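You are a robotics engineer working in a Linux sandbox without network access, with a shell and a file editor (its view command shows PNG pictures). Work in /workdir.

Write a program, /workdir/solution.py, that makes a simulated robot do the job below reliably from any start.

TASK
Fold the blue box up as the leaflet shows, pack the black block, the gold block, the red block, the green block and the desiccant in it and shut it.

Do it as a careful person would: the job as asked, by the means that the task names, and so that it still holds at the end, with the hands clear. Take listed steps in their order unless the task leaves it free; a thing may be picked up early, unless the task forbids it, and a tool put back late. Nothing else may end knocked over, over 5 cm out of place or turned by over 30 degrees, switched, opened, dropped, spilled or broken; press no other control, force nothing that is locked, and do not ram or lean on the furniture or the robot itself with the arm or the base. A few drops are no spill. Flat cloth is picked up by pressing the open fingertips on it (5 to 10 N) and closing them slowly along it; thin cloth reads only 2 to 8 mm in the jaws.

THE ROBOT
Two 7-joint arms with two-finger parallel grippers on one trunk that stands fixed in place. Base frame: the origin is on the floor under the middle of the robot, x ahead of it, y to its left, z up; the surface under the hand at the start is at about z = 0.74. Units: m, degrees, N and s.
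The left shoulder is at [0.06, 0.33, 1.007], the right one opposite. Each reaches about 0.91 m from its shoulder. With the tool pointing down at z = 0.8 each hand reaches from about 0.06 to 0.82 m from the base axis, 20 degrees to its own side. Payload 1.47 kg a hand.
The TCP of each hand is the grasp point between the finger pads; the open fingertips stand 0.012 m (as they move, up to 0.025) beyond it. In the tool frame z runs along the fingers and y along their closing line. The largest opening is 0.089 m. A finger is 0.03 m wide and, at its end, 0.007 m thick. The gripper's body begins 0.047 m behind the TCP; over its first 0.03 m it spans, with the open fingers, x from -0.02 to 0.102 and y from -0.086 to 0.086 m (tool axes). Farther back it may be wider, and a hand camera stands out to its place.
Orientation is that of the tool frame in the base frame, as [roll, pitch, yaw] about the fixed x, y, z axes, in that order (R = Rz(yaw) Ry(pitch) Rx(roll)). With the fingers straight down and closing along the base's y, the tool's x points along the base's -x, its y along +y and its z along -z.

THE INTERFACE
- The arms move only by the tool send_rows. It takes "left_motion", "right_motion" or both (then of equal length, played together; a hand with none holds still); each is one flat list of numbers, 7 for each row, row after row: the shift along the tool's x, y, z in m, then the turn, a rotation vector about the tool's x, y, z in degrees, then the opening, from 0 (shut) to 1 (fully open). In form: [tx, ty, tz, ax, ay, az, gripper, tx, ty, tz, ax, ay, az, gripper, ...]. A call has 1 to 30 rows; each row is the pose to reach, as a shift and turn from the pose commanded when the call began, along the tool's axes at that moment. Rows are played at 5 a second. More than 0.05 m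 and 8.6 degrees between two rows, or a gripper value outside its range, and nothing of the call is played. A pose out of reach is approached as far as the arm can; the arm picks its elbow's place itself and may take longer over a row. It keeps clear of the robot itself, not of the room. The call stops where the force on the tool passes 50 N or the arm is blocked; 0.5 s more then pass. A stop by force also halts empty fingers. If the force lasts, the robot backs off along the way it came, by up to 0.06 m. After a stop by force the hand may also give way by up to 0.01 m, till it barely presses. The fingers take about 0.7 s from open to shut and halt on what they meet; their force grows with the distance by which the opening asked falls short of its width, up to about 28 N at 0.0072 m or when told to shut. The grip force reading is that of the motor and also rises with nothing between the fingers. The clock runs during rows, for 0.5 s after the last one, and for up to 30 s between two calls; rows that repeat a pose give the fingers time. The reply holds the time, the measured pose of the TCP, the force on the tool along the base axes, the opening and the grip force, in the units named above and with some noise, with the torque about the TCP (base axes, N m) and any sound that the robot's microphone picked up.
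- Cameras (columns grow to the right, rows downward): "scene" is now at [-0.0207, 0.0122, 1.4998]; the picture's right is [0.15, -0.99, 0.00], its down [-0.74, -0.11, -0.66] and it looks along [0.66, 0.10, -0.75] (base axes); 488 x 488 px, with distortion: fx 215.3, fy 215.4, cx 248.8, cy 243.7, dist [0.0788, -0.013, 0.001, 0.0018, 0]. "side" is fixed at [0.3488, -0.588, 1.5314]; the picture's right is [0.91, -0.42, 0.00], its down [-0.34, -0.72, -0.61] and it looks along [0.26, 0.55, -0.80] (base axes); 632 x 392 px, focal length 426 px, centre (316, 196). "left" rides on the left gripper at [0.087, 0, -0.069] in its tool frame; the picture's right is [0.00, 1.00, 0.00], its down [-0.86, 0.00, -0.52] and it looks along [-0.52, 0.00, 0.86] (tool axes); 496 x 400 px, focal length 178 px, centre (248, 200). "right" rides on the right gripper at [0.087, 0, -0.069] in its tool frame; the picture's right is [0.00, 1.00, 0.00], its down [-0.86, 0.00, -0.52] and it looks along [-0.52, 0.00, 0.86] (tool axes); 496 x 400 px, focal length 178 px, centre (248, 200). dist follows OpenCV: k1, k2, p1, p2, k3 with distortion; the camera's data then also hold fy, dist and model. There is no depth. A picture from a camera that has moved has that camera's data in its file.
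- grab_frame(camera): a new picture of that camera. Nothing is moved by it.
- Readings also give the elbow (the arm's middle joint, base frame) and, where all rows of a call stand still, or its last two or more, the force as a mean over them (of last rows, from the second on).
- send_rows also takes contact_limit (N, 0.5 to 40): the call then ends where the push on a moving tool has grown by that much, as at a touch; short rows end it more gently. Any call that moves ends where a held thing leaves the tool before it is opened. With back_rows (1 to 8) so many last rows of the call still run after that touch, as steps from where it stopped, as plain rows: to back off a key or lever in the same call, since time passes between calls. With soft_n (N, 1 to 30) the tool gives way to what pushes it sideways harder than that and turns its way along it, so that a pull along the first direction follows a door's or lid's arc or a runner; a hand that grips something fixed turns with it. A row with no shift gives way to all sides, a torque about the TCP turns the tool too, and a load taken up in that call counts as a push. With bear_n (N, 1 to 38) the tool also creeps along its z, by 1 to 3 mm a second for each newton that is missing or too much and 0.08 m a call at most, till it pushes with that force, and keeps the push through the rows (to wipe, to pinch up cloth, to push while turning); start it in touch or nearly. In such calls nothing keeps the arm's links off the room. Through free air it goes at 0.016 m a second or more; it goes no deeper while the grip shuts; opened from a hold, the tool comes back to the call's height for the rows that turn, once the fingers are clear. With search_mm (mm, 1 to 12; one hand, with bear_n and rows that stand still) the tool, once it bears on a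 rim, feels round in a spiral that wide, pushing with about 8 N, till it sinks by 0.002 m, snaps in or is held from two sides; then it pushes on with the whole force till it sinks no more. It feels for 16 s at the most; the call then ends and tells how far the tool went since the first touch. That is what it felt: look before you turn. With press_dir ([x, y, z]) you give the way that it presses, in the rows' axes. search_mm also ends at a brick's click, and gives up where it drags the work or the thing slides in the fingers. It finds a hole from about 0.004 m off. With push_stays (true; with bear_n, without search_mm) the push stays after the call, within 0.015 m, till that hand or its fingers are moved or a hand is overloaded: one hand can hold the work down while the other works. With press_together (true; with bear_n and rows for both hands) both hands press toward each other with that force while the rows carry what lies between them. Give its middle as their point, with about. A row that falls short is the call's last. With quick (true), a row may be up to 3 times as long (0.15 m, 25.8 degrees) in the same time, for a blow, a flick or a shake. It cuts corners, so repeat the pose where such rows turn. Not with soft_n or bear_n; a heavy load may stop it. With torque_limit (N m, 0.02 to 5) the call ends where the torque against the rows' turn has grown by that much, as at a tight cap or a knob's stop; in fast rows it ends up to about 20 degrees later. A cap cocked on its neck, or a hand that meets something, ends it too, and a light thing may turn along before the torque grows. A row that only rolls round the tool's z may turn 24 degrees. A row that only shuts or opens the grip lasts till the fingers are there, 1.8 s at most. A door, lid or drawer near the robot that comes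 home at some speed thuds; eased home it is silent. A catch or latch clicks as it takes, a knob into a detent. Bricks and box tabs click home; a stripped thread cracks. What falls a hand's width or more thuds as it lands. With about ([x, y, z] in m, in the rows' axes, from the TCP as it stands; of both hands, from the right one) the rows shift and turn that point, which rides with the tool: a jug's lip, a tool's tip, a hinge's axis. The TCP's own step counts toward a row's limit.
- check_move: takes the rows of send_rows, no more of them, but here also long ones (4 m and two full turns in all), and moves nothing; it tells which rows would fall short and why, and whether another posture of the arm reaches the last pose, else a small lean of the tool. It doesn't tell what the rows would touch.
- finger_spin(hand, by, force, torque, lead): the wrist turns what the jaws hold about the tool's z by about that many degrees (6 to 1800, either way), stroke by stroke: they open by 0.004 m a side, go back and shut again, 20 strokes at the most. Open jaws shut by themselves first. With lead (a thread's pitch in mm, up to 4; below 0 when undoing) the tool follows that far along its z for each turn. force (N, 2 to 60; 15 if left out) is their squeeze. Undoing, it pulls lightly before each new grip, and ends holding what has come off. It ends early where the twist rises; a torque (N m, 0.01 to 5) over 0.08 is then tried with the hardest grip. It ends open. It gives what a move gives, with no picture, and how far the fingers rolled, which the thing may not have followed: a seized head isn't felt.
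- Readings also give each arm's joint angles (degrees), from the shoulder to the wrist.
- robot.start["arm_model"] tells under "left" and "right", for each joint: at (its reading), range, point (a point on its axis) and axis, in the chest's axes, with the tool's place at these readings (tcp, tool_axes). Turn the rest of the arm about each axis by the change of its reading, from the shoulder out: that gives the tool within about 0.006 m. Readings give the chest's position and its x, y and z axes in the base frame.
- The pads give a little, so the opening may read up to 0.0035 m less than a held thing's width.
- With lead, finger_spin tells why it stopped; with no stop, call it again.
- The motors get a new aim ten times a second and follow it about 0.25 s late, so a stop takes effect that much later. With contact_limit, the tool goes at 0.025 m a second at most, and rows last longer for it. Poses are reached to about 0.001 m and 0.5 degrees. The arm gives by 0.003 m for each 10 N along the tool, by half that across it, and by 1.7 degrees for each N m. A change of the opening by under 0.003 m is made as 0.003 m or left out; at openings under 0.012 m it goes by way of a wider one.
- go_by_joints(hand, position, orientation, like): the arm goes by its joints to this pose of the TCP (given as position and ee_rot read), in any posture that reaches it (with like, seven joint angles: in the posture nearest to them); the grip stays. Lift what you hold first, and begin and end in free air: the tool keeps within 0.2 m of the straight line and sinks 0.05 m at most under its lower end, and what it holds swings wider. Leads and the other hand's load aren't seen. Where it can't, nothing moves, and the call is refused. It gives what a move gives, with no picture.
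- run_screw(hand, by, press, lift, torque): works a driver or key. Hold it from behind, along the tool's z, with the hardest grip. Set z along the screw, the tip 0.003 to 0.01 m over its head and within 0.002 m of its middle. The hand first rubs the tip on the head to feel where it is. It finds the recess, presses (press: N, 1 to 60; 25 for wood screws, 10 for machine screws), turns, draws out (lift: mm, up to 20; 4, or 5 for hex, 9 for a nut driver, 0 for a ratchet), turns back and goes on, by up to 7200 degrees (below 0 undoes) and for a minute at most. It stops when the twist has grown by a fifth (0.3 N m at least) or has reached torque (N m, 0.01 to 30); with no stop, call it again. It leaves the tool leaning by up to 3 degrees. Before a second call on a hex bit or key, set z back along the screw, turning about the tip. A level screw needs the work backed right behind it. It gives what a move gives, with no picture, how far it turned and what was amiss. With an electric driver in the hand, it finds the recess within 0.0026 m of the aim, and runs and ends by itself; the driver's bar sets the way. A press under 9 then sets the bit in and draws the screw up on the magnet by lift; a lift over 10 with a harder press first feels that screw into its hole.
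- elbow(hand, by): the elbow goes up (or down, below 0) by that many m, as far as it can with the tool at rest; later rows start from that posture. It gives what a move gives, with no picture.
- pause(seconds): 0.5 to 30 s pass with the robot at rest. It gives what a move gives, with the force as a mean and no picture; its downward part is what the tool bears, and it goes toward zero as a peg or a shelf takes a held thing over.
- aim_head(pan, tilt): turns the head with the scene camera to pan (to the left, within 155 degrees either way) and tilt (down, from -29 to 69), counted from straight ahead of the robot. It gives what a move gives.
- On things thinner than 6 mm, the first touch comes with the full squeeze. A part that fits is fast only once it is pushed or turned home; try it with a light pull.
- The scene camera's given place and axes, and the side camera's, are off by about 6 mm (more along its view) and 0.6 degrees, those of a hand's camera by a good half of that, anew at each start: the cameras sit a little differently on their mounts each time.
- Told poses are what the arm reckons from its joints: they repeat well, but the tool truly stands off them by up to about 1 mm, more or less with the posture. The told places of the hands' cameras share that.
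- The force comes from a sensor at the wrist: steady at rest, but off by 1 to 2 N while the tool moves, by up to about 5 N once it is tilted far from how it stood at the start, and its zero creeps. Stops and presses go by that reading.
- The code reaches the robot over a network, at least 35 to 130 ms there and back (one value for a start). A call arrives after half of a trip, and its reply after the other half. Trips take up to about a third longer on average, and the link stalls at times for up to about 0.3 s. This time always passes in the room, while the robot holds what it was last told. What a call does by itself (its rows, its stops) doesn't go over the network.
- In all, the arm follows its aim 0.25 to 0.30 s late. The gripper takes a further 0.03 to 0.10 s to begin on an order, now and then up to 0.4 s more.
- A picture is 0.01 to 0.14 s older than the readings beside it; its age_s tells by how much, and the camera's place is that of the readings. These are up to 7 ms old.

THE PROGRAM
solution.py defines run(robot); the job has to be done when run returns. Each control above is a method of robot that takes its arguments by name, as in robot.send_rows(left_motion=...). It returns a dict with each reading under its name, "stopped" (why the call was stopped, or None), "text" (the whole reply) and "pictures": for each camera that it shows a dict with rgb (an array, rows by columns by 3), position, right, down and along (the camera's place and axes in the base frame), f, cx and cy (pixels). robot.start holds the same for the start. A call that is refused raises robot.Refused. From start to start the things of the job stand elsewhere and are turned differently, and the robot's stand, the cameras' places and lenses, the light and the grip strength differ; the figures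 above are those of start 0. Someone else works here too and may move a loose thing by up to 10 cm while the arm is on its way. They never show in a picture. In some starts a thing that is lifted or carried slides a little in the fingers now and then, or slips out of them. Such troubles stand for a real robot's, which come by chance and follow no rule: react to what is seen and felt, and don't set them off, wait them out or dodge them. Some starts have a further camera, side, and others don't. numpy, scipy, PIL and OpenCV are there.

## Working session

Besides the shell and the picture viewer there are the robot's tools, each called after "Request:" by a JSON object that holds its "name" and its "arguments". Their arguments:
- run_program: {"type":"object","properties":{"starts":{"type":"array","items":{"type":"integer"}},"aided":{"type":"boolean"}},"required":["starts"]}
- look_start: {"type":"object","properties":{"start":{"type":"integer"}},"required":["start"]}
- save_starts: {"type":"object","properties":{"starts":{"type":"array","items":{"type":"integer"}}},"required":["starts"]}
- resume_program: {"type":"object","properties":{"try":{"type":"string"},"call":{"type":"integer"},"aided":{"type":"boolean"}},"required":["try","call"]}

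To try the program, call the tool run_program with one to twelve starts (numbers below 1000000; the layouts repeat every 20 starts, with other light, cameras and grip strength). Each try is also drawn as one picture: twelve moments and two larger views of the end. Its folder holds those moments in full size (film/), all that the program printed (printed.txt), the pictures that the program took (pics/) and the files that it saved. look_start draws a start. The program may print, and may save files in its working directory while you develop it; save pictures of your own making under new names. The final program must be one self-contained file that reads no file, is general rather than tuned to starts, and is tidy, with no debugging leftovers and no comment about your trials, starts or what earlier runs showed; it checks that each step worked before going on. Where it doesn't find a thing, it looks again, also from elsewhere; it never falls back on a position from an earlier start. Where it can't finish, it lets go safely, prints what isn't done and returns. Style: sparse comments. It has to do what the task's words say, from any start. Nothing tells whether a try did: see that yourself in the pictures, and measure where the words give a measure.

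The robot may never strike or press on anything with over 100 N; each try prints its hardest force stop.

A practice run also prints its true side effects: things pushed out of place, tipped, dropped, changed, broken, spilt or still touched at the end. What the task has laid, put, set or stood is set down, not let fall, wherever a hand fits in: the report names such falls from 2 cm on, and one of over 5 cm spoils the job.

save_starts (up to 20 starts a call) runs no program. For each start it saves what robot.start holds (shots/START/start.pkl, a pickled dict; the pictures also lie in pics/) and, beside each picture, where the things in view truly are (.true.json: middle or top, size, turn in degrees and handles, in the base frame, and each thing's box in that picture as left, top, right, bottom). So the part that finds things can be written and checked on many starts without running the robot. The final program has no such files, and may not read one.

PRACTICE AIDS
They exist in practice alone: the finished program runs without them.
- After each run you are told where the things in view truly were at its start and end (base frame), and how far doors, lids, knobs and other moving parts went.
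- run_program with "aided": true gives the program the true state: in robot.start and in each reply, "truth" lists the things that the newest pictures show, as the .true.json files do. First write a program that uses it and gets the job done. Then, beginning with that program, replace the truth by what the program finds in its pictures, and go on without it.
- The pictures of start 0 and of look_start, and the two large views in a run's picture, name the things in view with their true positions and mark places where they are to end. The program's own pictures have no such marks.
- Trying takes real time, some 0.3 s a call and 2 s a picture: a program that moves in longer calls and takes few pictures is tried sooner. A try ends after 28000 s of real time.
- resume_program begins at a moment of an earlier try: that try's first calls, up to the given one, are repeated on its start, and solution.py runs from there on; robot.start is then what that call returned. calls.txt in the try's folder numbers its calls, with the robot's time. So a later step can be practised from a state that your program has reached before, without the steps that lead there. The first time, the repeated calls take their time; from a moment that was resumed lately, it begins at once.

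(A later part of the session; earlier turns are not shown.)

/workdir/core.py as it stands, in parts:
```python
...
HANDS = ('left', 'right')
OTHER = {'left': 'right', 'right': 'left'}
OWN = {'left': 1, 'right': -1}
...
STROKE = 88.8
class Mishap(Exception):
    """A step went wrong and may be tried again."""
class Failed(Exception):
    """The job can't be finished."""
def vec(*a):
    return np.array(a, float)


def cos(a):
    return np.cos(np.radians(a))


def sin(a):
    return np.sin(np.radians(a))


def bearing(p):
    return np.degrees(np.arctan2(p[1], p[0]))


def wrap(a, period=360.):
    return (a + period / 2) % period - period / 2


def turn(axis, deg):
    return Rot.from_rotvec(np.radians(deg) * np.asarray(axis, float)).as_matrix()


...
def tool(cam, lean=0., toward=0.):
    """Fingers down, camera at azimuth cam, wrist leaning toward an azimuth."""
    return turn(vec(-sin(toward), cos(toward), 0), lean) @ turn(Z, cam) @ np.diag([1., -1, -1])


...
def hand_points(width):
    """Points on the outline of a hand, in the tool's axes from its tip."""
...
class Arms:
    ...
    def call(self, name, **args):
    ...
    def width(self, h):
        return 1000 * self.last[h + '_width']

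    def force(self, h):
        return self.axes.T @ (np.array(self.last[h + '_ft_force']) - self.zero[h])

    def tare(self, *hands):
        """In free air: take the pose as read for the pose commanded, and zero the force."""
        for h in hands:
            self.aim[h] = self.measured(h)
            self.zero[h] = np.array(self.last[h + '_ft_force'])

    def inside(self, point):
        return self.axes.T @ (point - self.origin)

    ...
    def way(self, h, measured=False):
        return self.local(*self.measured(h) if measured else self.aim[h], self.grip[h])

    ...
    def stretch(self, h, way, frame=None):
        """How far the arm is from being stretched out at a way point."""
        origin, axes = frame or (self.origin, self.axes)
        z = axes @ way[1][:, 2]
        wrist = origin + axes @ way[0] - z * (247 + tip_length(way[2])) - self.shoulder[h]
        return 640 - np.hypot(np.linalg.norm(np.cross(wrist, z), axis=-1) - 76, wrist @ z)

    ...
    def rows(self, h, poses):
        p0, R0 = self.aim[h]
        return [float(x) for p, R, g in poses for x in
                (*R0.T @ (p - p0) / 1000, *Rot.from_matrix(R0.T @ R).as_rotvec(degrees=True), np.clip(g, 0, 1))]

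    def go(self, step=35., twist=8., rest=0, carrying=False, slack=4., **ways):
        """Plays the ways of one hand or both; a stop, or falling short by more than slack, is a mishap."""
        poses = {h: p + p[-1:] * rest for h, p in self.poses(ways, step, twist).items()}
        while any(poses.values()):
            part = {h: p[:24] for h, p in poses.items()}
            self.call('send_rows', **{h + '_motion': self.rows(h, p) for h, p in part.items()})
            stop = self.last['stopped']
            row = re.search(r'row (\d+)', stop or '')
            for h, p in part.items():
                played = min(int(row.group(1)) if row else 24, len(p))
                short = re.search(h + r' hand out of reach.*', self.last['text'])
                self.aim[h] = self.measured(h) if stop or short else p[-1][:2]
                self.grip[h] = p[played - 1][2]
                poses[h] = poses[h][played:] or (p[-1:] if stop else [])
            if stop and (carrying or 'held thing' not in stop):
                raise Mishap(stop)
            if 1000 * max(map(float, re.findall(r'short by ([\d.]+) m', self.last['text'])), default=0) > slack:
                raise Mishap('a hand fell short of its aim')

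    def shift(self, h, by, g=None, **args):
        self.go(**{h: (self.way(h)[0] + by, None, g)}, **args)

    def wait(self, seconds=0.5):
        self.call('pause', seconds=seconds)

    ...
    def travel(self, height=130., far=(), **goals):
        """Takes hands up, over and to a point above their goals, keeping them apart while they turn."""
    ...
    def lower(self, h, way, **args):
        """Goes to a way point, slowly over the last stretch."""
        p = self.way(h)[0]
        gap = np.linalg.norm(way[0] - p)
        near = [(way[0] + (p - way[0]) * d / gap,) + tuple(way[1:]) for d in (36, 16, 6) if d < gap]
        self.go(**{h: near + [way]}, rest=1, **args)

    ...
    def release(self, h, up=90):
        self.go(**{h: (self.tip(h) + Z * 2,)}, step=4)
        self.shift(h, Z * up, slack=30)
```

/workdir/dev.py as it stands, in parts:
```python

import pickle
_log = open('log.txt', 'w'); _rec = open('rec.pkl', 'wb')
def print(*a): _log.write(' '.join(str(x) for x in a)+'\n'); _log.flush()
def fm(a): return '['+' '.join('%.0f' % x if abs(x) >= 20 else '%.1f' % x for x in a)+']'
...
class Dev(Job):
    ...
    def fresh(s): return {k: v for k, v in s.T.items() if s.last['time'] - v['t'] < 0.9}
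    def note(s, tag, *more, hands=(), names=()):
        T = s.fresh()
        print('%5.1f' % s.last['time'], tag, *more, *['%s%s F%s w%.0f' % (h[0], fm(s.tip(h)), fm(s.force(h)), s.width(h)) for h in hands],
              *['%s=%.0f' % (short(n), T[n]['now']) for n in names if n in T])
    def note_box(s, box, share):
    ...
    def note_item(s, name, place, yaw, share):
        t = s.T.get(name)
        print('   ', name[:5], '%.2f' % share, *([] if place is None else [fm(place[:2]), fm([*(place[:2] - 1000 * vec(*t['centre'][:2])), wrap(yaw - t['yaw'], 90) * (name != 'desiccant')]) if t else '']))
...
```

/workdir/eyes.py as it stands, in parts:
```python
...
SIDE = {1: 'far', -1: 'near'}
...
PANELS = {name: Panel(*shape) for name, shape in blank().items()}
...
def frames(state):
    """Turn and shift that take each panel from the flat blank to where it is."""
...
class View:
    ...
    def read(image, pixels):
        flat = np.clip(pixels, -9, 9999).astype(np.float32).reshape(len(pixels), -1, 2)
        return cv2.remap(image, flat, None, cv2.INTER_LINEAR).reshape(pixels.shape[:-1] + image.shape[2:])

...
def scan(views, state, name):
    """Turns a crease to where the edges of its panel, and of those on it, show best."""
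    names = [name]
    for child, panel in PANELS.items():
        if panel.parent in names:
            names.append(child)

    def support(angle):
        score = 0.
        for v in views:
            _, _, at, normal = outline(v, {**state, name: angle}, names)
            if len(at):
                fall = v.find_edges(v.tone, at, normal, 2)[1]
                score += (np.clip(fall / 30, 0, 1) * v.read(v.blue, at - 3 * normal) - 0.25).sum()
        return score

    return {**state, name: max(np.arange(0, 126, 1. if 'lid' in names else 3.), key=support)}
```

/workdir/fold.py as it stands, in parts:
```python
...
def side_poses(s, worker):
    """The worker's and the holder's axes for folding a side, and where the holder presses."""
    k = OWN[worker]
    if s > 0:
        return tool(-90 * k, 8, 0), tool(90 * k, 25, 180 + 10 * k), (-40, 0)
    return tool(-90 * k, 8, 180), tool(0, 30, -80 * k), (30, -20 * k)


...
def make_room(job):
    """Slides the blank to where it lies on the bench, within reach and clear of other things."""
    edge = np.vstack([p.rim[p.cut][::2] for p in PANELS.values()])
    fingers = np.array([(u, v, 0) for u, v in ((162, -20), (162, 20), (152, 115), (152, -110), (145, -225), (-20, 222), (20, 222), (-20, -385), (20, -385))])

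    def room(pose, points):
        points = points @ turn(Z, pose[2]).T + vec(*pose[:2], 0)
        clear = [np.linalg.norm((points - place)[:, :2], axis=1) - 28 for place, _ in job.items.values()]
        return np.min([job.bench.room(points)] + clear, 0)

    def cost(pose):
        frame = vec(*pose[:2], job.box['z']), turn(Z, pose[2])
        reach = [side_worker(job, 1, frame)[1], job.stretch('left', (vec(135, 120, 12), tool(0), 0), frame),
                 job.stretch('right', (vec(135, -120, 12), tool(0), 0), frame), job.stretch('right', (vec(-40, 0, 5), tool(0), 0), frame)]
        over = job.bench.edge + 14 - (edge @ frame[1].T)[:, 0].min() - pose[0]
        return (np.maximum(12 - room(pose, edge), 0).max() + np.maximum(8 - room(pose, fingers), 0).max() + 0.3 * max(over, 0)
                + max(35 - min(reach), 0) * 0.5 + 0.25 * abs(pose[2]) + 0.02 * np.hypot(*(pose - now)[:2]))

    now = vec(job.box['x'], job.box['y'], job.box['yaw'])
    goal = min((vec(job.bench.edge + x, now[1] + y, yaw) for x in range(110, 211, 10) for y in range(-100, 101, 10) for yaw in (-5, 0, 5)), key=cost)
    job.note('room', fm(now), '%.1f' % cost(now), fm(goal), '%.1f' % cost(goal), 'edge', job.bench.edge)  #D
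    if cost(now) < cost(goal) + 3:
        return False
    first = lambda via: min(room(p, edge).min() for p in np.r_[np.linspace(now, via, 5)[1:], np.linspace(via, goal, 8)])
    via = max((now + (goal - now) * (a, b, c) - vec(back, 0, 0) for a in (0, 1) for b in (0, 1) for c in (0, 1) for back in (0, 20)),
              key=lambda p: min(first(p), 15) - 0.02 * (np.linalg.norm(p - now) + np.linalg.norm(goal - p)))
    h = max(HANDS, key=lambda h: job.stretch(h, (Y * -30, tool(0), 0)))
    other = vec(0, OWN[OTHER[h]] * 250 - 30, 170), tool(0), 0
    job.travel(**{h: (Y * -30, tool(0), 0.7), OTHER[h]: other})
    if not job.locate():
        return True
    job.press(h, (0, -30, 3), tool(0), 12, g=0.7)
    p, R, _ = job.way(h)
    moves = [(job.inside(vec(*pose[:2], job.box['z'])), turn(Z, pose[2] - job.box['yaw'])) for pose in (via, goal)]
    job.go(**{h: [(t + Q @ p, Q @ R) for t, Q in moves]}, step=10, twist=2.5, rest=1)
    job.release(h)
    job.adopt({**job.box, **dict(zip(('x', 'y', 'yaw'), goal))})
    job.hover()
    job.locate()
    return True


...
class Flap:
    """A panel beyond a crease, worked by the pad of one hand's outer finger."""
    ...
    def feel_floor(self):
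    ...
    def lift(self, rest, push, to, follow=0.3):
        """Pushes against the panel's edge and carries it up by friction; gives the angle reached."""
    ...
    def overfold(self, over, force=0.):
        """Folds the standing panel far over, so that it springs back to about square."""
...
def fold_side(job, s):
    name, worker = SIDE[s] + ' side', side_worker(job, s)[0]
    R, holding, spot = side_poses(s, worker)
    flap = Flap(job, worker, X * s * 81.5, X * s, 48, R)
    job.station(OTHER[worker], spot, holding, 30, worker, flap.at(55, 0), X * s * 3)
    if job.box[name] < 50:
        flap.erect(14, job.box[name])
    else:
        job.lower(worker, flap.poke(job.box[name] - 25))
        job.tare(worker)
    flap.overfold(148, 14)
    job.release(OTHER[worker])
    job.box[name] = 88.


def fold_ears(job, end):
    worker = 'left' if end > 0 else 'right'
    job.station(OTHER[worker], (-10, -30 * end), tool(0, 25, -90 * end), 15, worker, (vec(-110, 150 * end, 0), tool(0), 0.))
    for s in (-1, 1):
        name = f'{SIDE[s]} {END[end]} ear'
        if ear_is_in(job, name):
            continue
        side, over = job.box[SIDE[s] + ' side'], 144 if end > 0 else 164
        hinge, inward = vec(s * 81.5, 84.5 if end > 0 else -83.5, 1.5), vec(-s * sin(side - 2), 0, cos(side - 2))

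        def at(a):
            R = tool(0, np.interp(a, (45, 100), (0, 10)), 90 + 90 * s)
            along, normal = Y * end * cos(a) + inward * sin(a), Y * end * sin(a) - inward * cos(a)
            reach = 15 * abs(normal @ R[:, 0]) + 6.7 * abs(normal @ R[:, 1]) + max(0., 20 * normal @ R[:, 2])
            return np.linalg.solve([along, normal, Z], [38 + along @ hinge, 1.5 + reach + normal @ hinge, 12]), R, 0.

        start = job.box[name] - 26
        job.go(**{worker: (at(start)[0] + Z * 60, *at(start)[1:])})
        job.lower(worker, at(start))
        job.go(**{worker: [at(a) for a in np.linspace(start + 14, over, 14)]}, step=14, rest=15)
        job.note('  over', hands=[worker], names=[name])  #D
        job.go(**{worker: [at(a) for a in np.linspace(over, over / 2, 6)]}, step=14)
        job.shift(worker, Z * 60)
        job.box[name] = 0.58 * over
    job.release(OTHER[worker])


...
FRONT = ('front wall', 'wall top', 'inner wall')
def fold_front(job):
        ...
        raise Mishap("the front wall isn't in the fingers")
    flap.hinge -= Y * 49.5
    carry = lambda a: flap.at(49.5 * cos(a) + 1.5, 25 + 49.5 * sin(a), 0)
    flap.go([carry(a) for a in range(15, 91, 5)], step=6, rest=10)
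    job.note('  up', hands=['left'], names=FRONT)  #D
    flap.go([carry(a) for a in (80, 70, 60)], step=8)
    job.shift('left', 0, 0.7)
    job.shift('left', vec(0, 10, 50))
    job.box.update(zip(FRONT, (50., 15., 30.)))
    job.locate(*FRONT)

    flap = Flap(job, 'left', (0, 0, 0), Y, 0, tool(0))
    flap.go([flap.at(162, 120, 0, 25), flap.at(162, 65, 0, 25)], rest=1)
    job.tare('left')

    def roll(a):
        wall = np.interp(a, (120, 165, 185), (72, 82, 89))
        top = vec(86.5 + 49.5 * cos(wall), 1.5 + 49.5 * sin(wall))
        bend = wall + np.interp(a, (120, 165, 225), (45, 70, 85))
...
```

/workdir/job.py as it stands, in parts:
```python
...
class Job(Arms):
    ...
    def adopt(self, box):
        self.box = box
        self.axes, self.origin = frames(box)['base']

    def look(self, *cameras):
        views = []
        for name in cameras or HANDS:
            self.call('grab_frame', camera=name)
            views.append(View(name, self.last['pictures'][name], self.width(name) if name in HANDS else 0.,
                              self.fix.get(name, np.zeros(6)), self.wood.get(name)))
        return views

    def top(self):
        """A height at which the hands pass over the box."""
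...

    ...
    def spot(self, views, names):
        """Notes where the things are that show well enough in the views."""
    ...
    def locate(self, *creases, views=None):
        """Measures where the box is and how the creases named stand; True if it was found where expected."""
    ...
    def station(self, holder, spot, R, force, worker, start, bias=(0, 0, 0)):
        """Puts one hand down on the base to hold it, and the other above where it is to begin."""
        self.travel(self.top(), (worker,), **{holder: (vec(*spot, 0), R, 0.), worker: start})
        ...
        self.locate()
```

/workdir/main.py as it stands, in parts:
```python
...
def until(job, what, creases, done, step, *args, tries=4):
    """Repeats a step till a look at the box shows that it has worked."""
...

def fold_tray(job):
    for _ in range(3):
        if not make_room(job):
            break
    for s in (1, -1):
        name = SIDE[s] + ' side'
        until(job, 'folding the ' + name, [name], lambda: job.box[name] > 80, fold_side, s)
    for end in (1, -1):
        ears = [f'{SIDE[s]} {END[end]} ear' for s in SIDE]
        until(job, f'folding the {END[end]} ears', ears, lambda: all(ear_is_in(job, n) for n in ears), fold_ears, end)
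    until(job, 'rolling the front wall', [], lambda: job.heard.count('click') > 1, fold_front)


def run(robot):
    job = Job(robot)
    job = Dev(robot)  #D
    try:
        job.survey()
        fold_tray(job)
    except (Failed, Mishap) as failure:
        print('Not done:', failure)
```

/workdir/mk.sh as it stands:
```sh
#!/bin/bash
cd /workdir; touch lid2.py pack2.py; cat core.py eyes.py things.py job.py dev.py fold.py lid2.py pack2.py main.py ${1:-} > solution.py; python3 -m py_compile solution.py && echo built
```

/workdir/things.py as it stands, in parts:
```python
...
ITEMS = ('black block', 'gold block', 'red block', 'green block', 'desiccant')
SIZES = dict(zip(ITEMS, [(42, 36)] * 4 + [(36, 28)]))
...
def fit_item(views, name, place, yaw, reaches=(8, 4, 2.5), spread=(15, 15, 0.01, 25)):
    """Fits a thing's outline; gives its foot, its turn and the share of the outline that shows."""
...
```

```bash
cd /workdir && cat > lid2.py <<'E'


# ---------------------------------------------------------------- the lid

LID = ('back wall', 'lid', 'flap')


def lid_axes(a):
    """Along a lid that is turned by a, and out of its inner face."""
    return vec(0, -cos(a), sin(a)), vec(0, sin(a), cos(a))


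def lid_point(wall, a, along, inward=0.):
    d, n = lid_axes(a)
    return vec(0, -86.5, 1.5) + 49 * lid_axes(wall)[0] + along * d + inward * n


def lid_angles(box):
    return box['back wall'], box['back wall'] + box['lid']


def hold_tray(job, start):
    job.station('left', (-10, 0), tool(0, 25, 90), 25, 'right', start, -Y * 2)


def raise_back(job):
    """Lifts the end of the lid, pinches it and carries it over till the back wall stands."""
    flap = Flap(job, 'right', Y * -86.5, -Y, 253.5, tool(0, 8, -90))
    hold_tray(job, flap.at(270, 0))
    for _ in range(3):
        wall, a = lid_angles(job.box)
        end = lid_point(wall, a, 163) + 41.5 * lid_axes(a + job.box['flap'])[0]
        if end[2] > 24:
            break
        flap.feel_floor()
        flap.lift(bearing(vec(253, end[2])) * (end[2] > 6), 6, 32)
        job.wait(2)
        flap.go([flap.at(285 * cos(b), 285 * sin(b)) for b in (30, 22)], rest=1)
        job.box.update({'back wall': 8., 'lid': 3.})
        job.locate(*LID)
    else:
        raise Mishap("the lid's end doesn't come up")
    low = max(3., bearing(vec(-86.5 - end[1], end[2])) - 9)
    flap.go([flap.at(282, max(50, end[2] + 20)), flap.at(282, end[2] + 10, 1, 27), flap.at(278 * cos(low), 278 * sin(low) - 3, 1, 27)], step=20)
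    flap.go([flap.at(239 * cos(b), 239 * sin(b), 1, np.interp(b, (5, 25), (27, 32))) for b in np.linspace(low, 48, 10)], step=15)
    hold = lambda b, g=0., r=238.: (vec(0, -86.5, 1.5) + lid_axes(b)[0] * r, tool(0, 90 - b, -90), g)
    flap.go(hold(52, 0, 235), rest=2, step=10)
    job.note('  grip', hands=['right'], names=LID)  #D
    if job.width('right') < 1:
        raise Mishap("the lid isn't in the fingers")
    flap.go([hold(b) for b in range(56, 105, 4)], step=18, rest=20)
    job.note('  up', hands=['right'], names=LID)  #D
    flap.go([hold(b) for b in range(98, 49, -6)], step=25)
    flap.go(hold(50, 0.7), rest=1)
    flap.go(hold(50, 0.7, 300))
    job.release('left')
    job.box.update(zip(LID, (42., 6., 0.)))


def bend_wing(job, s):
    """Pinches a wing of the raised lid and rolls it up."""
    def at(t, along=118., g=0.):
        wall, a = lid_angles(job.box)
        d, n = lid_axes(a)
        return lid_point(wall, a, along) + X * s * 77.5 + 31 * (X * s * cos(t) + n * sin(t)), turn(d, s * t) @ tool(0, 90 - a, -90), g

    name = SIDE[s] + ' wing'
    rest = job.box[name]
    hold_tray(job, at(rest, 240, 0.8))
    job.go(right=[at(rest, 240, 0.8), at(rest, 170, 0.8)], rest=1)
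    job.lower('right', at(rest, 118, 0.8))
    job.go(right=at(rest), rest=2)
    job.note('  grip', hands=['right'], names=LID + (name,))  #D
    if job.width('right') < 1:
        raise Mishap("the wing isn't in the fingers")
    job.go(right=[at(t) for t in np.linspace(rest, 80, 9)[1:]], twist=5, rest=18)
    job.note('  up', hands=['right'], names=LID + (name,))  #D
    job.go(right=[at(t) for t in (70, 60, 50, 40)], twist=5)
    job.go(right=at(40, 118, 0.4), rest=2)
    job.go(right=at(40, 240, 0.4))
    job.release('left')
    job.box[name] = 40.


def bend_flap(job):
    """Pinches the flap, lays the lid down under it and folds the flap over."""
    def at(k, r=27., g=0.):
        wall, a = (1 - k) * vec(*lid_angles(job.box))
        b = a + (1 - k) * job.box['flap'] + 90 * k
        return lid_point(wall, a, 163) + lid_axes(b)[0] * r, tool(0, 90 - b, -90), g

    hold_tray(job, at(0, 100, 0.9))
    job.go(right=at(0, 100, 0.9), rest=1)
    job.lower('right', at(0, 26, 0.9))
    job.go(right=at(0, 26), rest=2)
    job.note('  grip', hands=['right'], names=LID)  #D
    if job.width('right') < 1:
        raise Mishap("the flap isn't in the fingers")
    job.go(right=[at(k) for k in np.linspace(0, 1, 13)[1:]], step=12, twist=5)
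    Flap(job, 'right', Y * -298.5, -Y, 36, tool(0, 8, -90)).overfold(min(172, 156 + 0.2 * job.box['flap']))
    job.release('left')
    job.box.update(zip(LID, (8., 7., 90.)))


def wing_pose(s, h):
    return turn(X, -OWN[h] * (22 if s > 0 else 15)) @ tool(90 - 90 * s, 13, 90 - 90 * s)


def wing_hands(job, frame=None):
    """Which hand takes which wing, and how much reach is left then."""
    def reach(hands):
        return min(job.stretch(h, (vec(s * u, v, z), wing_pose(s, h), 0), frame)
                   for s, h in hands.items() for u, v, z in ((132, -225, 44), (115, 25, 65)))

    hands = max(({1: h, -1: OTHER[h]} for h in HANDS), key=lambda hands: reach(hands) + 25 * (hands[1] == 'right'))
    return hands, reach(hands)


def carry_lid(job):
    """Squeezes the wings in from both sides and carries the lid over by them, into the tray."""
    hands = wing_hands(job)[0]

    def at(s, a, t, clear=0.):
        R, (wall0, a0) = wing_pose(s, hands[s]), lid_angles(job.box)
        wall = np.interp(a, (min(a0, 99), 100), (wall0, 91))
        u = 79 + np.interp(t, (0, 40, 60, 78, 100), (41, 31.4, 20.5, 8.5, -4.5)) + np.interp(t, (60, 90), (-3, 0)) + clear
        point = lid_point(wall, a, np.interp(a, (15, 100, 158), (98, 102, 110)), 41 * sin(min(t, 80)) - 13)
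        return point + X * s * u + 15 * R[:, 0], R, 0.

    def both(points, **args):
        job.go(**{h: [at(s, *p) for p in points] for s, h in hands.items()}, **args)

    job.travel(job.top(), HANDS, **{h: at(s, lid_angles(job.box)[1], 30, 10) for s, h in hands.items()})
    if not job.locate():
        raise Mishap('the box has been moved')
    a0 = lid_angles(job.box)[1]
    both([(a0, 30, 10)], step=20)
    both([(a0, t) for t in range(40, 101, 10)], step=6, rest=1)
    names = LID + ('far wing', 'near wing')  #D
    job.note('  squeeze', hands=HANDS, names=names)  #D
    for b in (70, 110, 135, 156):
        if b > a0:
            both([(a, 100) for a in np.linspace(a0, b, 9)[1:]], step=12)
            a0 = b
            job.note('  a%d' % b, hands=HANDS, names=names)  #D
    both([(a0, 100, 25)], step=8)
    job.go(**{h: (job.way(h)[0] + Z * 90,) for h in HANDS})
    job.box.update({'back wall': 91., 'lid': 62., 'far wing': 88., 'near wing': 88.})


def tuck_lid(job):
    """Presses the lid down with one hand while the other tucks the flap in behind the front wall."""
    pressing, tucking = tool(0, 22, -90), tool(0, 40, 90)
    press = lambda a: (lid_point(90, a, 118, -1.5) + Z * 2.5, pressing, 0.)

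    def tuck(a, f):
        hinge, (d, n) = lid_point(90, a, 163), lid_axes(a + f)
        r = min(30., (hinge[2] - 63.5) / -d[2])
        return hinge + r * d - 1.5 * n + vec(0, 5.1, -4.3), tucking, 0.

    a0 = min(lid_angles(job.box)[1], 158)
    job.travel(job.top(), HANDS, right=press(a0 - 8), left=(vec(0, 125, 0), tucking, 0.))
    if not job.locate():
        raise Mishap('the box has been moved')
    job.lower('right', press(a0 - 6))
    job.tare('right')
    job.go(right=press(158), left=[(vec(0, 120, 85),), tuck(158, 60)], step=12, rest=1)
    job.tare('left')
    names = LID + ('far wing', 'near wing')  #D
    for a, f in ((158, 85), (160, 103), (164, 104), (168, 102), (172, 95)):
        job.go(right=press(a), left=tuck(a, f), step=5, rest=1)
        job.note('  a%d' % a, hands=HANDS, names=names)  #D
        if job.force('right')[2] > 9:
            raise Mishap("the lid doesn't go in")
    job.shift('left', vec(0, 25, 15))
    for a in (176, 179, 180.5, 182):
        job.go(right=press(a), step=4, rest=1)
        job.note('  a%d' % a, hands=['right'], names=names)  #D
        if job.force('right')[2] > 6:
            break
    job.wait(4)
    job.shift('right', Z * 60)
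    job.box.update(zip(LID, (90., 90., 90.)))
E
cat > pack2.py <<'E'


# ---------------------------------------------------------------- packing

SLOTS = dict(zip(ITEMS, ((44, 31), (44, -38), (-3, 31), (-3, -38), (-48, -3.5))))


def gap(points, solids):
    """Least distance from points to boxes (middle, axes, half sizes); below zero inside."""
    least = np.inf
    for middle, axes, half in solids:
        d = np.abs((points - middle) @ axes) - half
        least = min(least, (np.linalg.norm(np.maximum(d, 0), axis=1) + np.minimum(d.max(1), 0)).min())
    return least


def item_pose(job, name):
    place, yaw = job.items[name]
    return job.inside(place), yaw - job.box['yaw']


def obstacles(job, but):
    """The box's panels and the other things, as boxes in the box's frame."""
    solids = []
    for name, (R, t) in frames({**job.box, 'x': 0, 'y': 0, 'z': 0, 'yaw': 0}).items():
        low, high = PANELS[name].corners.min(0) - Z * 1.5, PANELS[name].corners.max(0) + Z * 1.5
        solids.append((t + R @ (low + high) / 2, R, (high - low) / 2))
    for name in set(job.items) - {but}:
        (place, yaw), (width, height) = item_pose(job, name), SIZES[name]
        shapes = [(a, 17.5, 9) for a in (0, 45, 90, 135)] if name == 'desiccant' else [(yaw, width / 2, width / 2)]
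        solids += [(place + Z * height / 2, turn(Z, a), vec(x, y, height / 2)) for a, x, y in shapes]
    return solids[1:]


class Carry:
    """One way to take a thing to its slot: the hand, the camera's azimuth, the lean and the spare opening."""

    def __init__(self, job, name, h, cam, lean, spare):
        self.job, self.name, self.h, self.cam, self.lean, self.spare = job, name, h, cam, lean, spare
        self.width, self.height = SIZES[name]

    def at(self, foot, cam, up=0.):
        point = foot + Z * (self.height / 2 - 1 + 4 * sin(self.lean) + up) + 10 * sin(self.lean) * vec(cos(cam), sin(cam), 0)
        return point, tool(cam, self.lean, cam + 180)

    def start(self):
        foot, yaw = item_pose(self.job, self.name)
        return foot, self.cam + wrap(yaw - self.cam, 90) * (self.name != 'desiccant')

    def grasp(self, up=0.):
        return self.at(*self.start(), up) + ((self.width + self.spare) / STROKE,)

    def entry(self, up=0.):
        return self.at(vec(*SLOTS[self.name], 3) - X * (3 if self.name == 'desiccant' else 7), 0, up)

    def path(self):
        """Low over the bench, and no higher than it must over the wall."""
        foot, cam = self.start()
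        if max(abs(foot[:2])) < 135 or foot[0] < 140:
            up = 60 if foot[1] > -90 else 110
            return [self.at(foot, cam, up - foot[2]), self.entry(up - 3), self.entry(57)]
        gate = vec(150, np.clip(foot[1], -40, 60), 0)
        via = vec(max(foot[0], 165), gate[1] - 20, 0) if foot[1] < -70 else (foot + gate) / 2
        return [self.at(foot, cam, 44), self.at(via, cam / 2, 44), self.at(gate, 0, 44), self.at(gate - X * 25, 0, 60), self.entry(57)]

    def clearance(self, ways, spare, solids):
        points = hand_points(self.width + spare)
        points = np.vstack([points @ R.T + p for p, R, *_ in ways])
        x, y, z = (points @ self.job.axes.T + self.job.origin * (1, 1, 0)).T
        behind = (np.interp(y, self.job.bench.ys, self.job.bench.wall) + 0.36 * z - x)[z > 40].min()
        return min(gap(points[points[:, 2] < 130], solids), 4 + behind / 3, 8)


def plan_carry(job, name):
    solids, yaw, plans = obstacles(job, name), item_pose(job, name)[1], []
    cams = np.arange(-120, 121, 20) if name == 'desiccant' else wrap(yaw + np.arange(4) * 90)
    for cam in cams[abs(cams) < 126]:
        for lean in range(-5, 41, 5):
            carry = Carry(job, name, None, cam, lean, 0)
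            path = carry.path() + [carry.entry(25), carry.entry(), carry.grasp()[:2]]
            room = min(carry.clearance(path[1:-1], 8, solids), 6)
            reach = {h: min(job.stretch(h, (*w, 0.5)) for w in path) for h in HANDS}
            h = max(HANDS, key=reach.get)
            for spare in (26, 18, 12):
                clear = carry.clearance([carry.grasp(up) for up in (0, 20, 45)], spare, solids)
                score = (min(room, clear + spare / 4 - 3, clear + 1, reach[h] / 2)
                         + 0.1 * (clear + room + spare / 3 + min(reach[h], 60) / 6 - abs(cam) / 30 - abs(lean - 15) / 5))
                plans.append((score, Carry(job, name, h, cam, lean, spare)))
                plans[-1][1].why = score, cam, lean, spare, room, clear, reach[h]  #D
    return max(plans, key=lambda p: p[0])


def look_for(job, name):
    """Looks over the bench from more and more places till a thing is found."""
    views = []
    for height, u, v in ((220, 70, 0), (220, 170, 0), (220, 120, 170), (220, 120, -170), (220, -80, 0)):
        job.travel(job.top(), **{h: (vec(u, v + OWN[h] * 150, height), tool(0, 15, 180), 1.) for h in HANDS})
        views += job.look()
        job.spot(views[-4:], [name])
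        if name in job.items:
            return
    raise Failed(f'the {name} is not in sight')


def sight(job, name, h):
    """Measures a thing from close by; True if it is about where it was thought to be."""
    views, (place, yaw) = job.look(h), job.items[name]
    found = max((fit_item(views, name, place, yaw + a) for a in (0, 25, -25)), key=lambda f: f[2])
    job.note_item(name, *found)  #D
    if found[2] < 0.6:
        job.spot(views, [name])
        return False
    job.items[name] = found[:2]
    return np.linalg.norm(found[0] - place) < 6 and (name == 'desiccant' or abs(wrap(found[1] - yaw, 90)) < 8)


def is_packed(job, name):
    if name not in job.items:
        return False
    foot, yaw = item_pose(job, name)
    return np.abs(foot[:2] - SLOTS[name]).max() < 9 and (name == 'desiccant' or abs(wrap(yaw, 90)) < 15)


def pack(job, name):
    for _ in range(5):
        if name not in job.items:
            look_for(job, name)
        carry = plan_carry(job, name)[1]
        h = carry.h
        job.note('  plan', h, fm(carry.why))  #D
        aside = vec(0, OWN[OTHER[h]] * 190 + OWN[OTHER[h]] * max(60, OWN[OTHER[h]] * carry.start()[0][1] + 120), 170), tool(0), 1.
        job.travel(job.top(), (h,), **{h: carry.grasp(), OTHER[h]: aside})
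        job.go(**{h: carry.grasp(75)}, rest=1)
        if sight(job, name, h):
            job.go(**{h: carry.grasp(36)}, rest=1)
            if sight(job, name, h):
                break
    else:
        raise Mishap(f"the {name} doesn't show clearly")
    job.go(**{h: carry.grasp(30)}, rest=1)
    job.tare(h)
    job.go(**{h: carry.grasp()}, step=5, contact_limit=8)
    job.go(**{h: (None, None, 0.)}, rest=2)
    job.note('  grip', hands=[h])  #D
    if abs(job.width(h) + 1 - carry.width) > 7:
        raise Mishap(f"the {name} isn't in the fingers")
    job.go(**{h: carry.path()}, step=20, carrying=True, rest=2)
    job.note('  carried', hands=[h])  #D
    if job.width(h) < carry.width - 8:
        raise Mishap(f'the {name} has slipped out')
    job.tare(h)
    job.go(**{h: carry.entry(4)}, step=5, carrying=True, contact_limit=10)
    slot = vec(*SLOTS[name], 3)
    for up in (3, 0, -1.5, -3.5, -6, -9):
        job.go(**{h: carry.at(slot, 0, up)}, step=4, rest=2, carrying=True)
        if up <= 0 and job.force(h)[2] > 3:
            break
    job.note('  down', hands=[h])  #D
    job.go(**{h: (None, None, (carry.width + 9) / STROKE)}, rest=2)
    job.shift(h, Z * 70)
    job.items[name] = job.origin + job.axes @ slot, job.box['yaw']
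    job.go(**{h: (None, None, 1.)}, rest=1)
    sight(job, name, h)
E
python3 - <<'E'
s=open('/workdir/core.py').read()
s=s.replace("def go(self, step=35., twist=8., rest=0, carrying=False, slack=4., **ways):","def go(self, step=35., twist=8., rest=0, carrying=False, slack=4., contact_limit=None, **ways):")
s=s.replace("self.call('send_rows', **{h + '_motion': self.rows(h, p) for h, p in part.items()})","self.call('send_rows', **{h + '_motion': self.rows(h, p) for h, p in part.items()},\n                      **{'contact_limit': contact_limit} if contact_limit else {})")
open('/workdir/core.py','w').write(s)

s=open('/workdir/eyes.py').read()
s=s.replace("max(np.arange(0, 126, 1. if 'lid' in names else 3.), key=support)","max(np.arange(-30 if 'ear' in name else -6, 126, 1. if 'lid' in names else 3.), key=support)")
open('/workdir/eyes.py','w').write(s)

s=open('/workdir/fold.py').read()
a=s.index("    h = max(HANDS, key=lambda h: job.stretch(h, (Y * -30")
b=s.index("    job.adopt({**job.box, **dict(zip(('x', 'y', 'yaw'), goal))})")
s=s[:a]+'''    spots = {'left': (vec(-20, 65, 3), tool(0, 12, 90), 0.), 'right': (vec(0, -170, 3), tool(0, 12, -90), 0.)}
    job.travel(130, HANDS, **spots)
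    if not job.locate():
        return True
    for h in HANDS:
        job.press(h, *spots[h][:2], 8)
    moves = [(job.inside(vec(*pose[:2], job.box['z'])), turn(Z, pose[2] - job.box['yaw']))
             for pose in np.r_[np.linspace(now, via, 5)[1:], np.linspace(via, goal, 5)[1:]]]
    job.go(**{h: [(t + Q @ job.way(h)[0], Q @ job.way(h)[1]) for t, Q in moves] for h in HANDS}, step=10, twist=2.5, rest=1)
    job.note('  slid', hands=HANDS)  #D
    for h in HANDS:
        job.release(h)
'''+s[b:]
s=s.replace("job.stretch('right', (vec(-40, 0, 5), tool(0), 0), frame)]","job.stretch('right', (vec(-40, 0, 5), tool(0), 0), frame),\n                 wing_hands(job, frame)[1]]")
s=s.replace("    job.box[name] = 88.\n","    job.box.update({name: 88., SIDE[s] + ' front ear': -18., SIDE[s] + ' back ear': -18.})\n")
open('/workdir/fold.py','w').write(s)

s=open('/workdir/main.py').read()
s=s.replace("until(job, 'folding the ' + name, [name], ","until(job, 'folding the ' + name, [name, SIDE[s] + ' front ear', SIDE[s] + ' back ear'], ")
s=s.replace('''

def run(robot):''','''

def fold_lid(job):
    until(job, 'raising the back wall', LID, lambda: lid_angles(job.box)[1] > 30, raise_back)
    for s in (1, -1):
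        name = SIDE[s] + ' wing'
        until(job, 'bending the ' + name, ['back wall', 'lid', name], lambda: job.box[name] > 28, bend_wing, s)
    until(job, 'bending the flap', LID, lambda: job.box['flap'] > 78, bend_flap)


def fill(job):
    for name in ITEMS:
        until(job, 'packing the ' + name, [], lambda: is_packed(job, name), pack, name)


def shut(job):
    until(job, 'turning the lid over', LID[:2], lambda: lid_angles(job.box)[1] > 140, carry_lid)
    until(job, 'shutting the lid', LID[:2], lambda: lid_angles(job.box)[1] > 176, tuck_lid)


def run(robot):''')
s=s.replace("        fold_tray(job)\n","        fold_tray(job)\n        fold_lid(job)\n        fill(job)\n        shut(job)\n")
open('/workdir/main.py','w').write(s)
E
./mk.sh
```

```text
built
```

Request:
{"name": "run_program", "arguments": {"starts": [0], "aided": true}}

```text
start 0: the program ran to its end; ended at 380 s after 273 calls; force stops 0; side effects: none; picture: runs/056_start0/film.png
truly, at the start (base frame, m): blue box middle [0.521, -0.017, 0.741], turned 147.0 degrees; black block middle [0.739, 0.1, 0.758], turned -96.0 degrees; blue box inside top [0.52, -0.019, 0.743], turned 147.0 degrees; gold block middle [0.771, 0.278, 0.758], turned -31.0 degrees; red block middle [0.743, 0.029, 0.758], turned -79.0 degrees; green block middle [0.738, -0.087, 0.758], turned -122.0 degrees; desiccant middle [0.691, -0.18, 0.754], turned 65.0 degrees; blue box right front ear middle [0.494, 0.135, 0.741], turned to -0.0 degrees (shut 90.0, open 0.0); blue box inner wall middle [0.612, 0.122, 0.741], turned to -0.0 degrees (shut 90.0, open 0.0); blue box wall top middle [0.597, 0.099, 0.741], turned to -0.0 degrees (shut 90.0, open 0.0); blue box front wall middle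 [0.582, 0.076, 0.741], turned to -0.0 degrees (shut 90.0, open 0.0); blue box lid middle [0.403, -0.199, 0.741], turned to -0.0 degrees (shut 90.0, open 0.0); blue box back wall middle [0.46, -0.111, 0.741], turned to -0.0 degrees (shut 90.0, open 0.0); blue box left lid wing middle [0.481, -0.255, 0.741], turned to 0.0 degrees (shut 90.0, open 0.0); blue box right lid wing middle [0.32, -0.15, 0.741], turned to 0.0 degrees (shut 90.0, open 0.0); blue box lid flap middle [0.347, -0.284, 0.741], turned to 0.0 degrees (shut 90.0, open 0.0)
truly, at the end (base frame, m): blue box middle [0.528, -0.042, 0.741], turned 175.0 degrees; black block middle [0.739, 0.1, 0.758], turned -96.0 degrees; blue box inside top [0.528, -0.044, 0.743], turned 175.0 degrees; gold block middle [0.771, 0.278, 0.758], turned -31.0 degrees; red block middle [0.743, 0.029, 0.758], turned -79.0 degrees; green block middle [0.738, -0.087, 0.758], turned -122.0 degrees; desiccant middle [0.691, -0.18, 0.754], turned 65.0 degrees; blue box right back ear middle [0.462, -0.117, 0.77], turned to 95.0 degrees (shut 90.0, open 0.0); blue box left back ear middle [0.578, -0.129, 0.769], turned to 92.3 degrees (shut 90.0, open 0.0); blue box back wall middle [0.518, -0.153, 0.742], turned to 0.0 degrees (shut 90.0, open 0.0); blue box right side middle [0.443, -0.034, 0.766], turned to 80.3 degrees (shut 90.0, open 0.0); blue box left side middle [0.612, -0.05, 0.766], turned to 82.6 degrees (shut 90.0, open 0.0); blue box inner wall middle [0.54, 0.086, 0.806], turned to -0.3 degrees (shut 90.0, open 0.0); blue box wall top middle [0.54, 0.079, 0.78], turned to 31.0 degrees (shut 90.0, open 0.0); blue box right front ear middle [0.48, 0.05, 0.771], turned to 81.5 degrees (shut 90.0, open 0.0); blue box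 lid middle [0.508, -0.258, 0.742], turned to -0.1 degrees (shut 90.0, open 0.0)
truly, parts that move: blue box right front ear turns from 90 (shut) to 0 (open) degrees: -0 at the start, -27.9 to 143.3 on the way, 81.5 at the end; blue box inner wall turns from 90 (shut) to 0 (open) degrees: -0 at the start, -8 to 16.7 on the way, -0.3 at the end; blue box wall top turns from 90 (shut) to 0 (open) degrees: -0 at the start, -0 to 72.4 on the way, 31 at the end; blue box front wall turns from 90 (shut) to 0 (open) degrees: -0 at the start, -0.1 to 87.5 on the way, 46.1 at the end; blue box lid turns from 90 (shut) to 0 (open) degrees: -0 at the start, -0.1 to 0.1 on the way, -0.1 at the end; blue box back wall turns from 90 (shut) to 0 (open) degrees: -0 at the start, -0.1 to 0.2 on the way, 0 at the end; blue box left lid wing turns from 90 (shut) to 0 (open) degrees: 0 at the start, 0 to 0.4 on the way, 0.4 at the end; blue box right lid wing turns from 90 (shut) to 0 (open) degrees: 0 at the start, 0 to 0.4 on the way, 0.3 at the end
```

```bash
cd /workdir; cat runs/056_start0/log.txt; tail -5 runs/056_start0/printed.txt
```

```text
  6.3 unwind left [123 -38 -91] [-4.6 8.2 1.4 109 -0.4 63 -93]
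 11.6 unwind right [81 -28 -49] [-5.0 6.9 1.7 103 -0.2 70 -93]
 24.9 survey 0.93 [-2.1 0.8 4.3 -0.3 -0.3 0.0] [-2.6 -1.7 -3.7 0.0 0.2 -0.2]
    black 0.69 [741 99] [2.3 -0.8 0.9]
    gold  0.84 [770 276] [-0.9 -2.0 0.2]
    red b 0.95 [743 29] [-0.4 -0.3 -2.1]
    green 0.81 [738 -87] [0.5 -0.2 -1.6]
    desic 0.99 [691 -180] [0.1 -0.3 0.0]
 24.9 room [521 -18.9 -33] 59.4 [522 -39 0.0] 0.9 edge 372.0
 32.3  box [521 -17.8 -33] 0.81 [0.1 -0.8 -0.1]
 47.6   slid l[-40 28 3.4] F[1.5 3.1 6.1] w0 r[107 -161 2.9] F[-4.1 -3.2 10.8] w0
 56.8  box [531 -36 -13.7] 0.89 [-0.2 -1.1 0.3]
 56.8 room [531 -36 -13.7] 18.1 [522 -36 0.0] 1.1 edge 372.0
 60.5  box [531 -36 -13.6] 0.79 [-0.1 -1.0 0.4]
 75.4   slid l[-43 57 3.6] F[1.9 1.6 6.0] w0 r[31 -169 2.9] F[-4.5 -1.2 10.4] w0
 83.0  box [531 -37 -7.9] 0.91 [-0.1 -1.0 0.1]
 83.0 room [531 -37 -7.9] 12.4 [522 -37 0.0] 0.9 edge 372.0
 86.7  box [531 -37 -7.8] 0.77 [-0.2 -0.7 0.2]
 99.8   slid l[-34 61 3.6] F[2.8 1.3 4.9] w0 r[14.4 -171 2.6] F[-4.1 -0.8 8.7] w0
107.2  box [530 -37 -4.7] 0.84 [0.1 -0.4 0.3]
107.2 STEP folding the far side
112.6  box [530 -38 -4.7] 0.92 [0.5 -0.9 0.3]
122.5  box [531 -39 -4.7] 0.88 [0.5 -0.8 0.3]
127.7   floor -0.4 [-0.2 1.8]
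134.9   lift [46 3.2] [14.4 0.1] 4:14 11:14 20:13 26:12
147.0   lift [45 7.4] [13.4 1.2] 16:13 24:13 32:12 40:13 49:10 52:10
156.6   over r[35 0.6 23] F[7.1 0.2 11.5] w32 FS=147 NS=0
172.6  box [528 -40 -6.0] 0.90 [-0.8 -1.0 -0.0] FS=89/ FFE=-21/-20 FBE=-22/-20
172.6 STEP folding the near side
178.2  box [528 -40 -6.2] 0.69 [-1.2 -0.6 -0.2]
188.2  box [525 -37 -5.9] 0.66 [-0.0 0.7 0.1]
194.5   floor 0.0 [0.1 3.0]
202.3   lift [45 0.0] [14.0 9.0] 0:14 4:11 10:13 18:15 27:15
215.2   lift [43 0.3] [10.5 3.4] 7:11 13:15 20:14 27:17 37:16 51:12
221.5   over r[-31 2.0 25] F[-6.6 -3.0 12.2] w32 FS=88 NS=145
236.1  box [531 -40 -5.5] 0.87 [-0.1 -1.0 0.5] NS=85/ NFE=-13/-12 NBE=-13/-12
236.1 STEP folding the front ears
241.6  box [532 -40 -5.4] 0.82 [1.0 -1.3 0.6]
249.3  box [532 -41 -5.5] 0.79 [0.5 -1.7 0.5]
259.5   over l[-47 64 12.4] F[0.1 0.5 -0.3] w0 NFE=143
273.0   over l[45 63 12.7] F[-0.7 0.6 0.6] w0 FFE=143
282.0  box [531 -40 -5.4] 0.80 [-0.0 0.2 0.6] FS=85/ FFE=83/81 NS=81/ NFE=84/82
282.0 STEP folding the back ears
285.6  box [531 -40 -5.5] 0.77 [-0.1 -0.0 0.5]
292.4  box [532 -40 -5.3] 0.86 [-0.4 0.5 0.7]
302.6   over r[-57 -52 11.9] F[0.4 -0.3 0.2] w0 NBE=166
315.9   over r[55 -51 11.3] F[-0.4 -0.1 0.0] w0 FBE=162
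324.6  box [532 -40 -5.4] 0.85 [-0.2 -0.2 0.6] FBE=93/92 NBE=96/95
324.6 STEP rolling the front wall
328.6  box [533 -40 -5.3] 0.79 [0.5 -0.5 0.7]
338.4  box [535 -37 -5.3] 0.67 [-0.2 0.1 0.7]
343.9   floor 0.2 [0.4 3.7]
352.6   lift [52 0.8] [6.7 3.6] 1:7 7:8 16:10 25:10 34:10 46:8
363.1   lift [51 2.3] [9.2 1.7] 19:9 28:12 37:11 47:9 54:7
366.7   grip l[0.3 136 31] F[0.9 3.8 2.0] w3 FW=5 WT=72 IW=13
373.4   up l[-0.3 86 76] F[-0.5 3.6 3.0] w3 FW=88 WT=11 IW=-8
377.8  box [534 -38 -5.3] 0.55 [0.2 -0.1 0.7] FW=45/46 WT=11/31 IW=25/-0
rolling the front wall: the box is not as expected
Not done: dev
```

```bash
cd /workdir && python3 - <<'E'
s=open('/workdir/fold.py').read()
a=s.index("    spots = {'left': (vec(-20, 65, 3)")
b=s.index("    job.adopt({**job.box, **dict(zip(('x', 'y', 'yaw'), goal))})")
s=s[:a]+'''    wall = vec(-82.5, -30, 20)
    h = 'left' if min(now[1], goal[1]) > 60 else 'right'
    grip = wall, tool(-90 * OWN[h]), 0.6
    job.travel(130, (h,), **{h: grip, OTHER[h]: (vec(0, OWN[OTHER[h]] * 300 - 30, 170), tool(0), 0)})
    if not job.locate():
        return True
    job.lower(h, grip)
    job.go(**{h: (None, None, 0.)}, rest=2)
    if job.width(h) < 1:
        raise Mishap("the side isn't in the fingers")
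    moves = [(job.inside(vec(*pose[:2], job.box['z'] + 0.5)), turn(Z, pose[2] - job.box['yaw']))
             for pose in np.r_[np.linspace(now, via, 5)[1:], np.linspace(via, goal, 5)[1:]]]
    job.go(**{h: [(t + Q @ wall, Q @ grip[1]) for t, Q in moves]}, step=12, twist=3, rest=1)
    job.note('  slid', hands=[h])  #D
    job.go(**{h: [(None, None, 0.3), (job.way(h)[0] + Z * 70,)]})
'''+s[b:]
s=s.replace('''    if s > 0:
        return tool(-90 * k, 8, 0), tool(90 * k, 25, 180 + 10 * k), (-40, 0)
    return tool(-90 * k, 8, 180), tool(0, 30, -80 * k), (30, -20 * k)
''','''    return tool(-90 * k, 8, 90 - 90 * s), tool(90 + 90 * s, 30, -k * (90 + 10 * s)), (-30 * s, -20 * k)
''')
s=s.replace('''"""Slides the blank to where it lies on the bench, within reach and clear of other things."""''','''"""Draws the blank by its near side to where it lies on the bench, within reach and clear of other things."""''')
s=s.replace('''    job.box.update(zip(FRONT, (50., 15., 30.)))
    job.locate(*FRONT)
''','''    job.box.update(zip(FRONT, (47., 30., 2.)))
''')
open('/workdir/fold.py','w').write(s)
s=open('/workdir/main.py').read()
s=s.replace('''    for _ in range(3):
        if not make_room(job):
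            break
    for s in (1, -1):
        name''','''    for s in (-1, 1):
        for _ in range(3):
            if s < 0 or not make_room(job):
                break
        name''')
open('/workdir/main.py','w').write(s)
s=open('/workdir/dev.py').read()
s=s.replace("import pickle\n","import pickle, time\n_t0 = time.time()\n")
s=s.replace("        T = s.fresh()\n        print('%5.1f' % s.last['time'], tag, *more,","        T = s.fresh()\n        if tag == 'STEP': more += ('call', s.calls, 'real %.0f cpu %.0f' % (time.time() - _t0, time.process_time()))\n        print('%5.1f' % s.last['time'], tag, *more,")
open('/workdir/dev.py','w').write(s)
E
./mk.sh
```

```text
built
```

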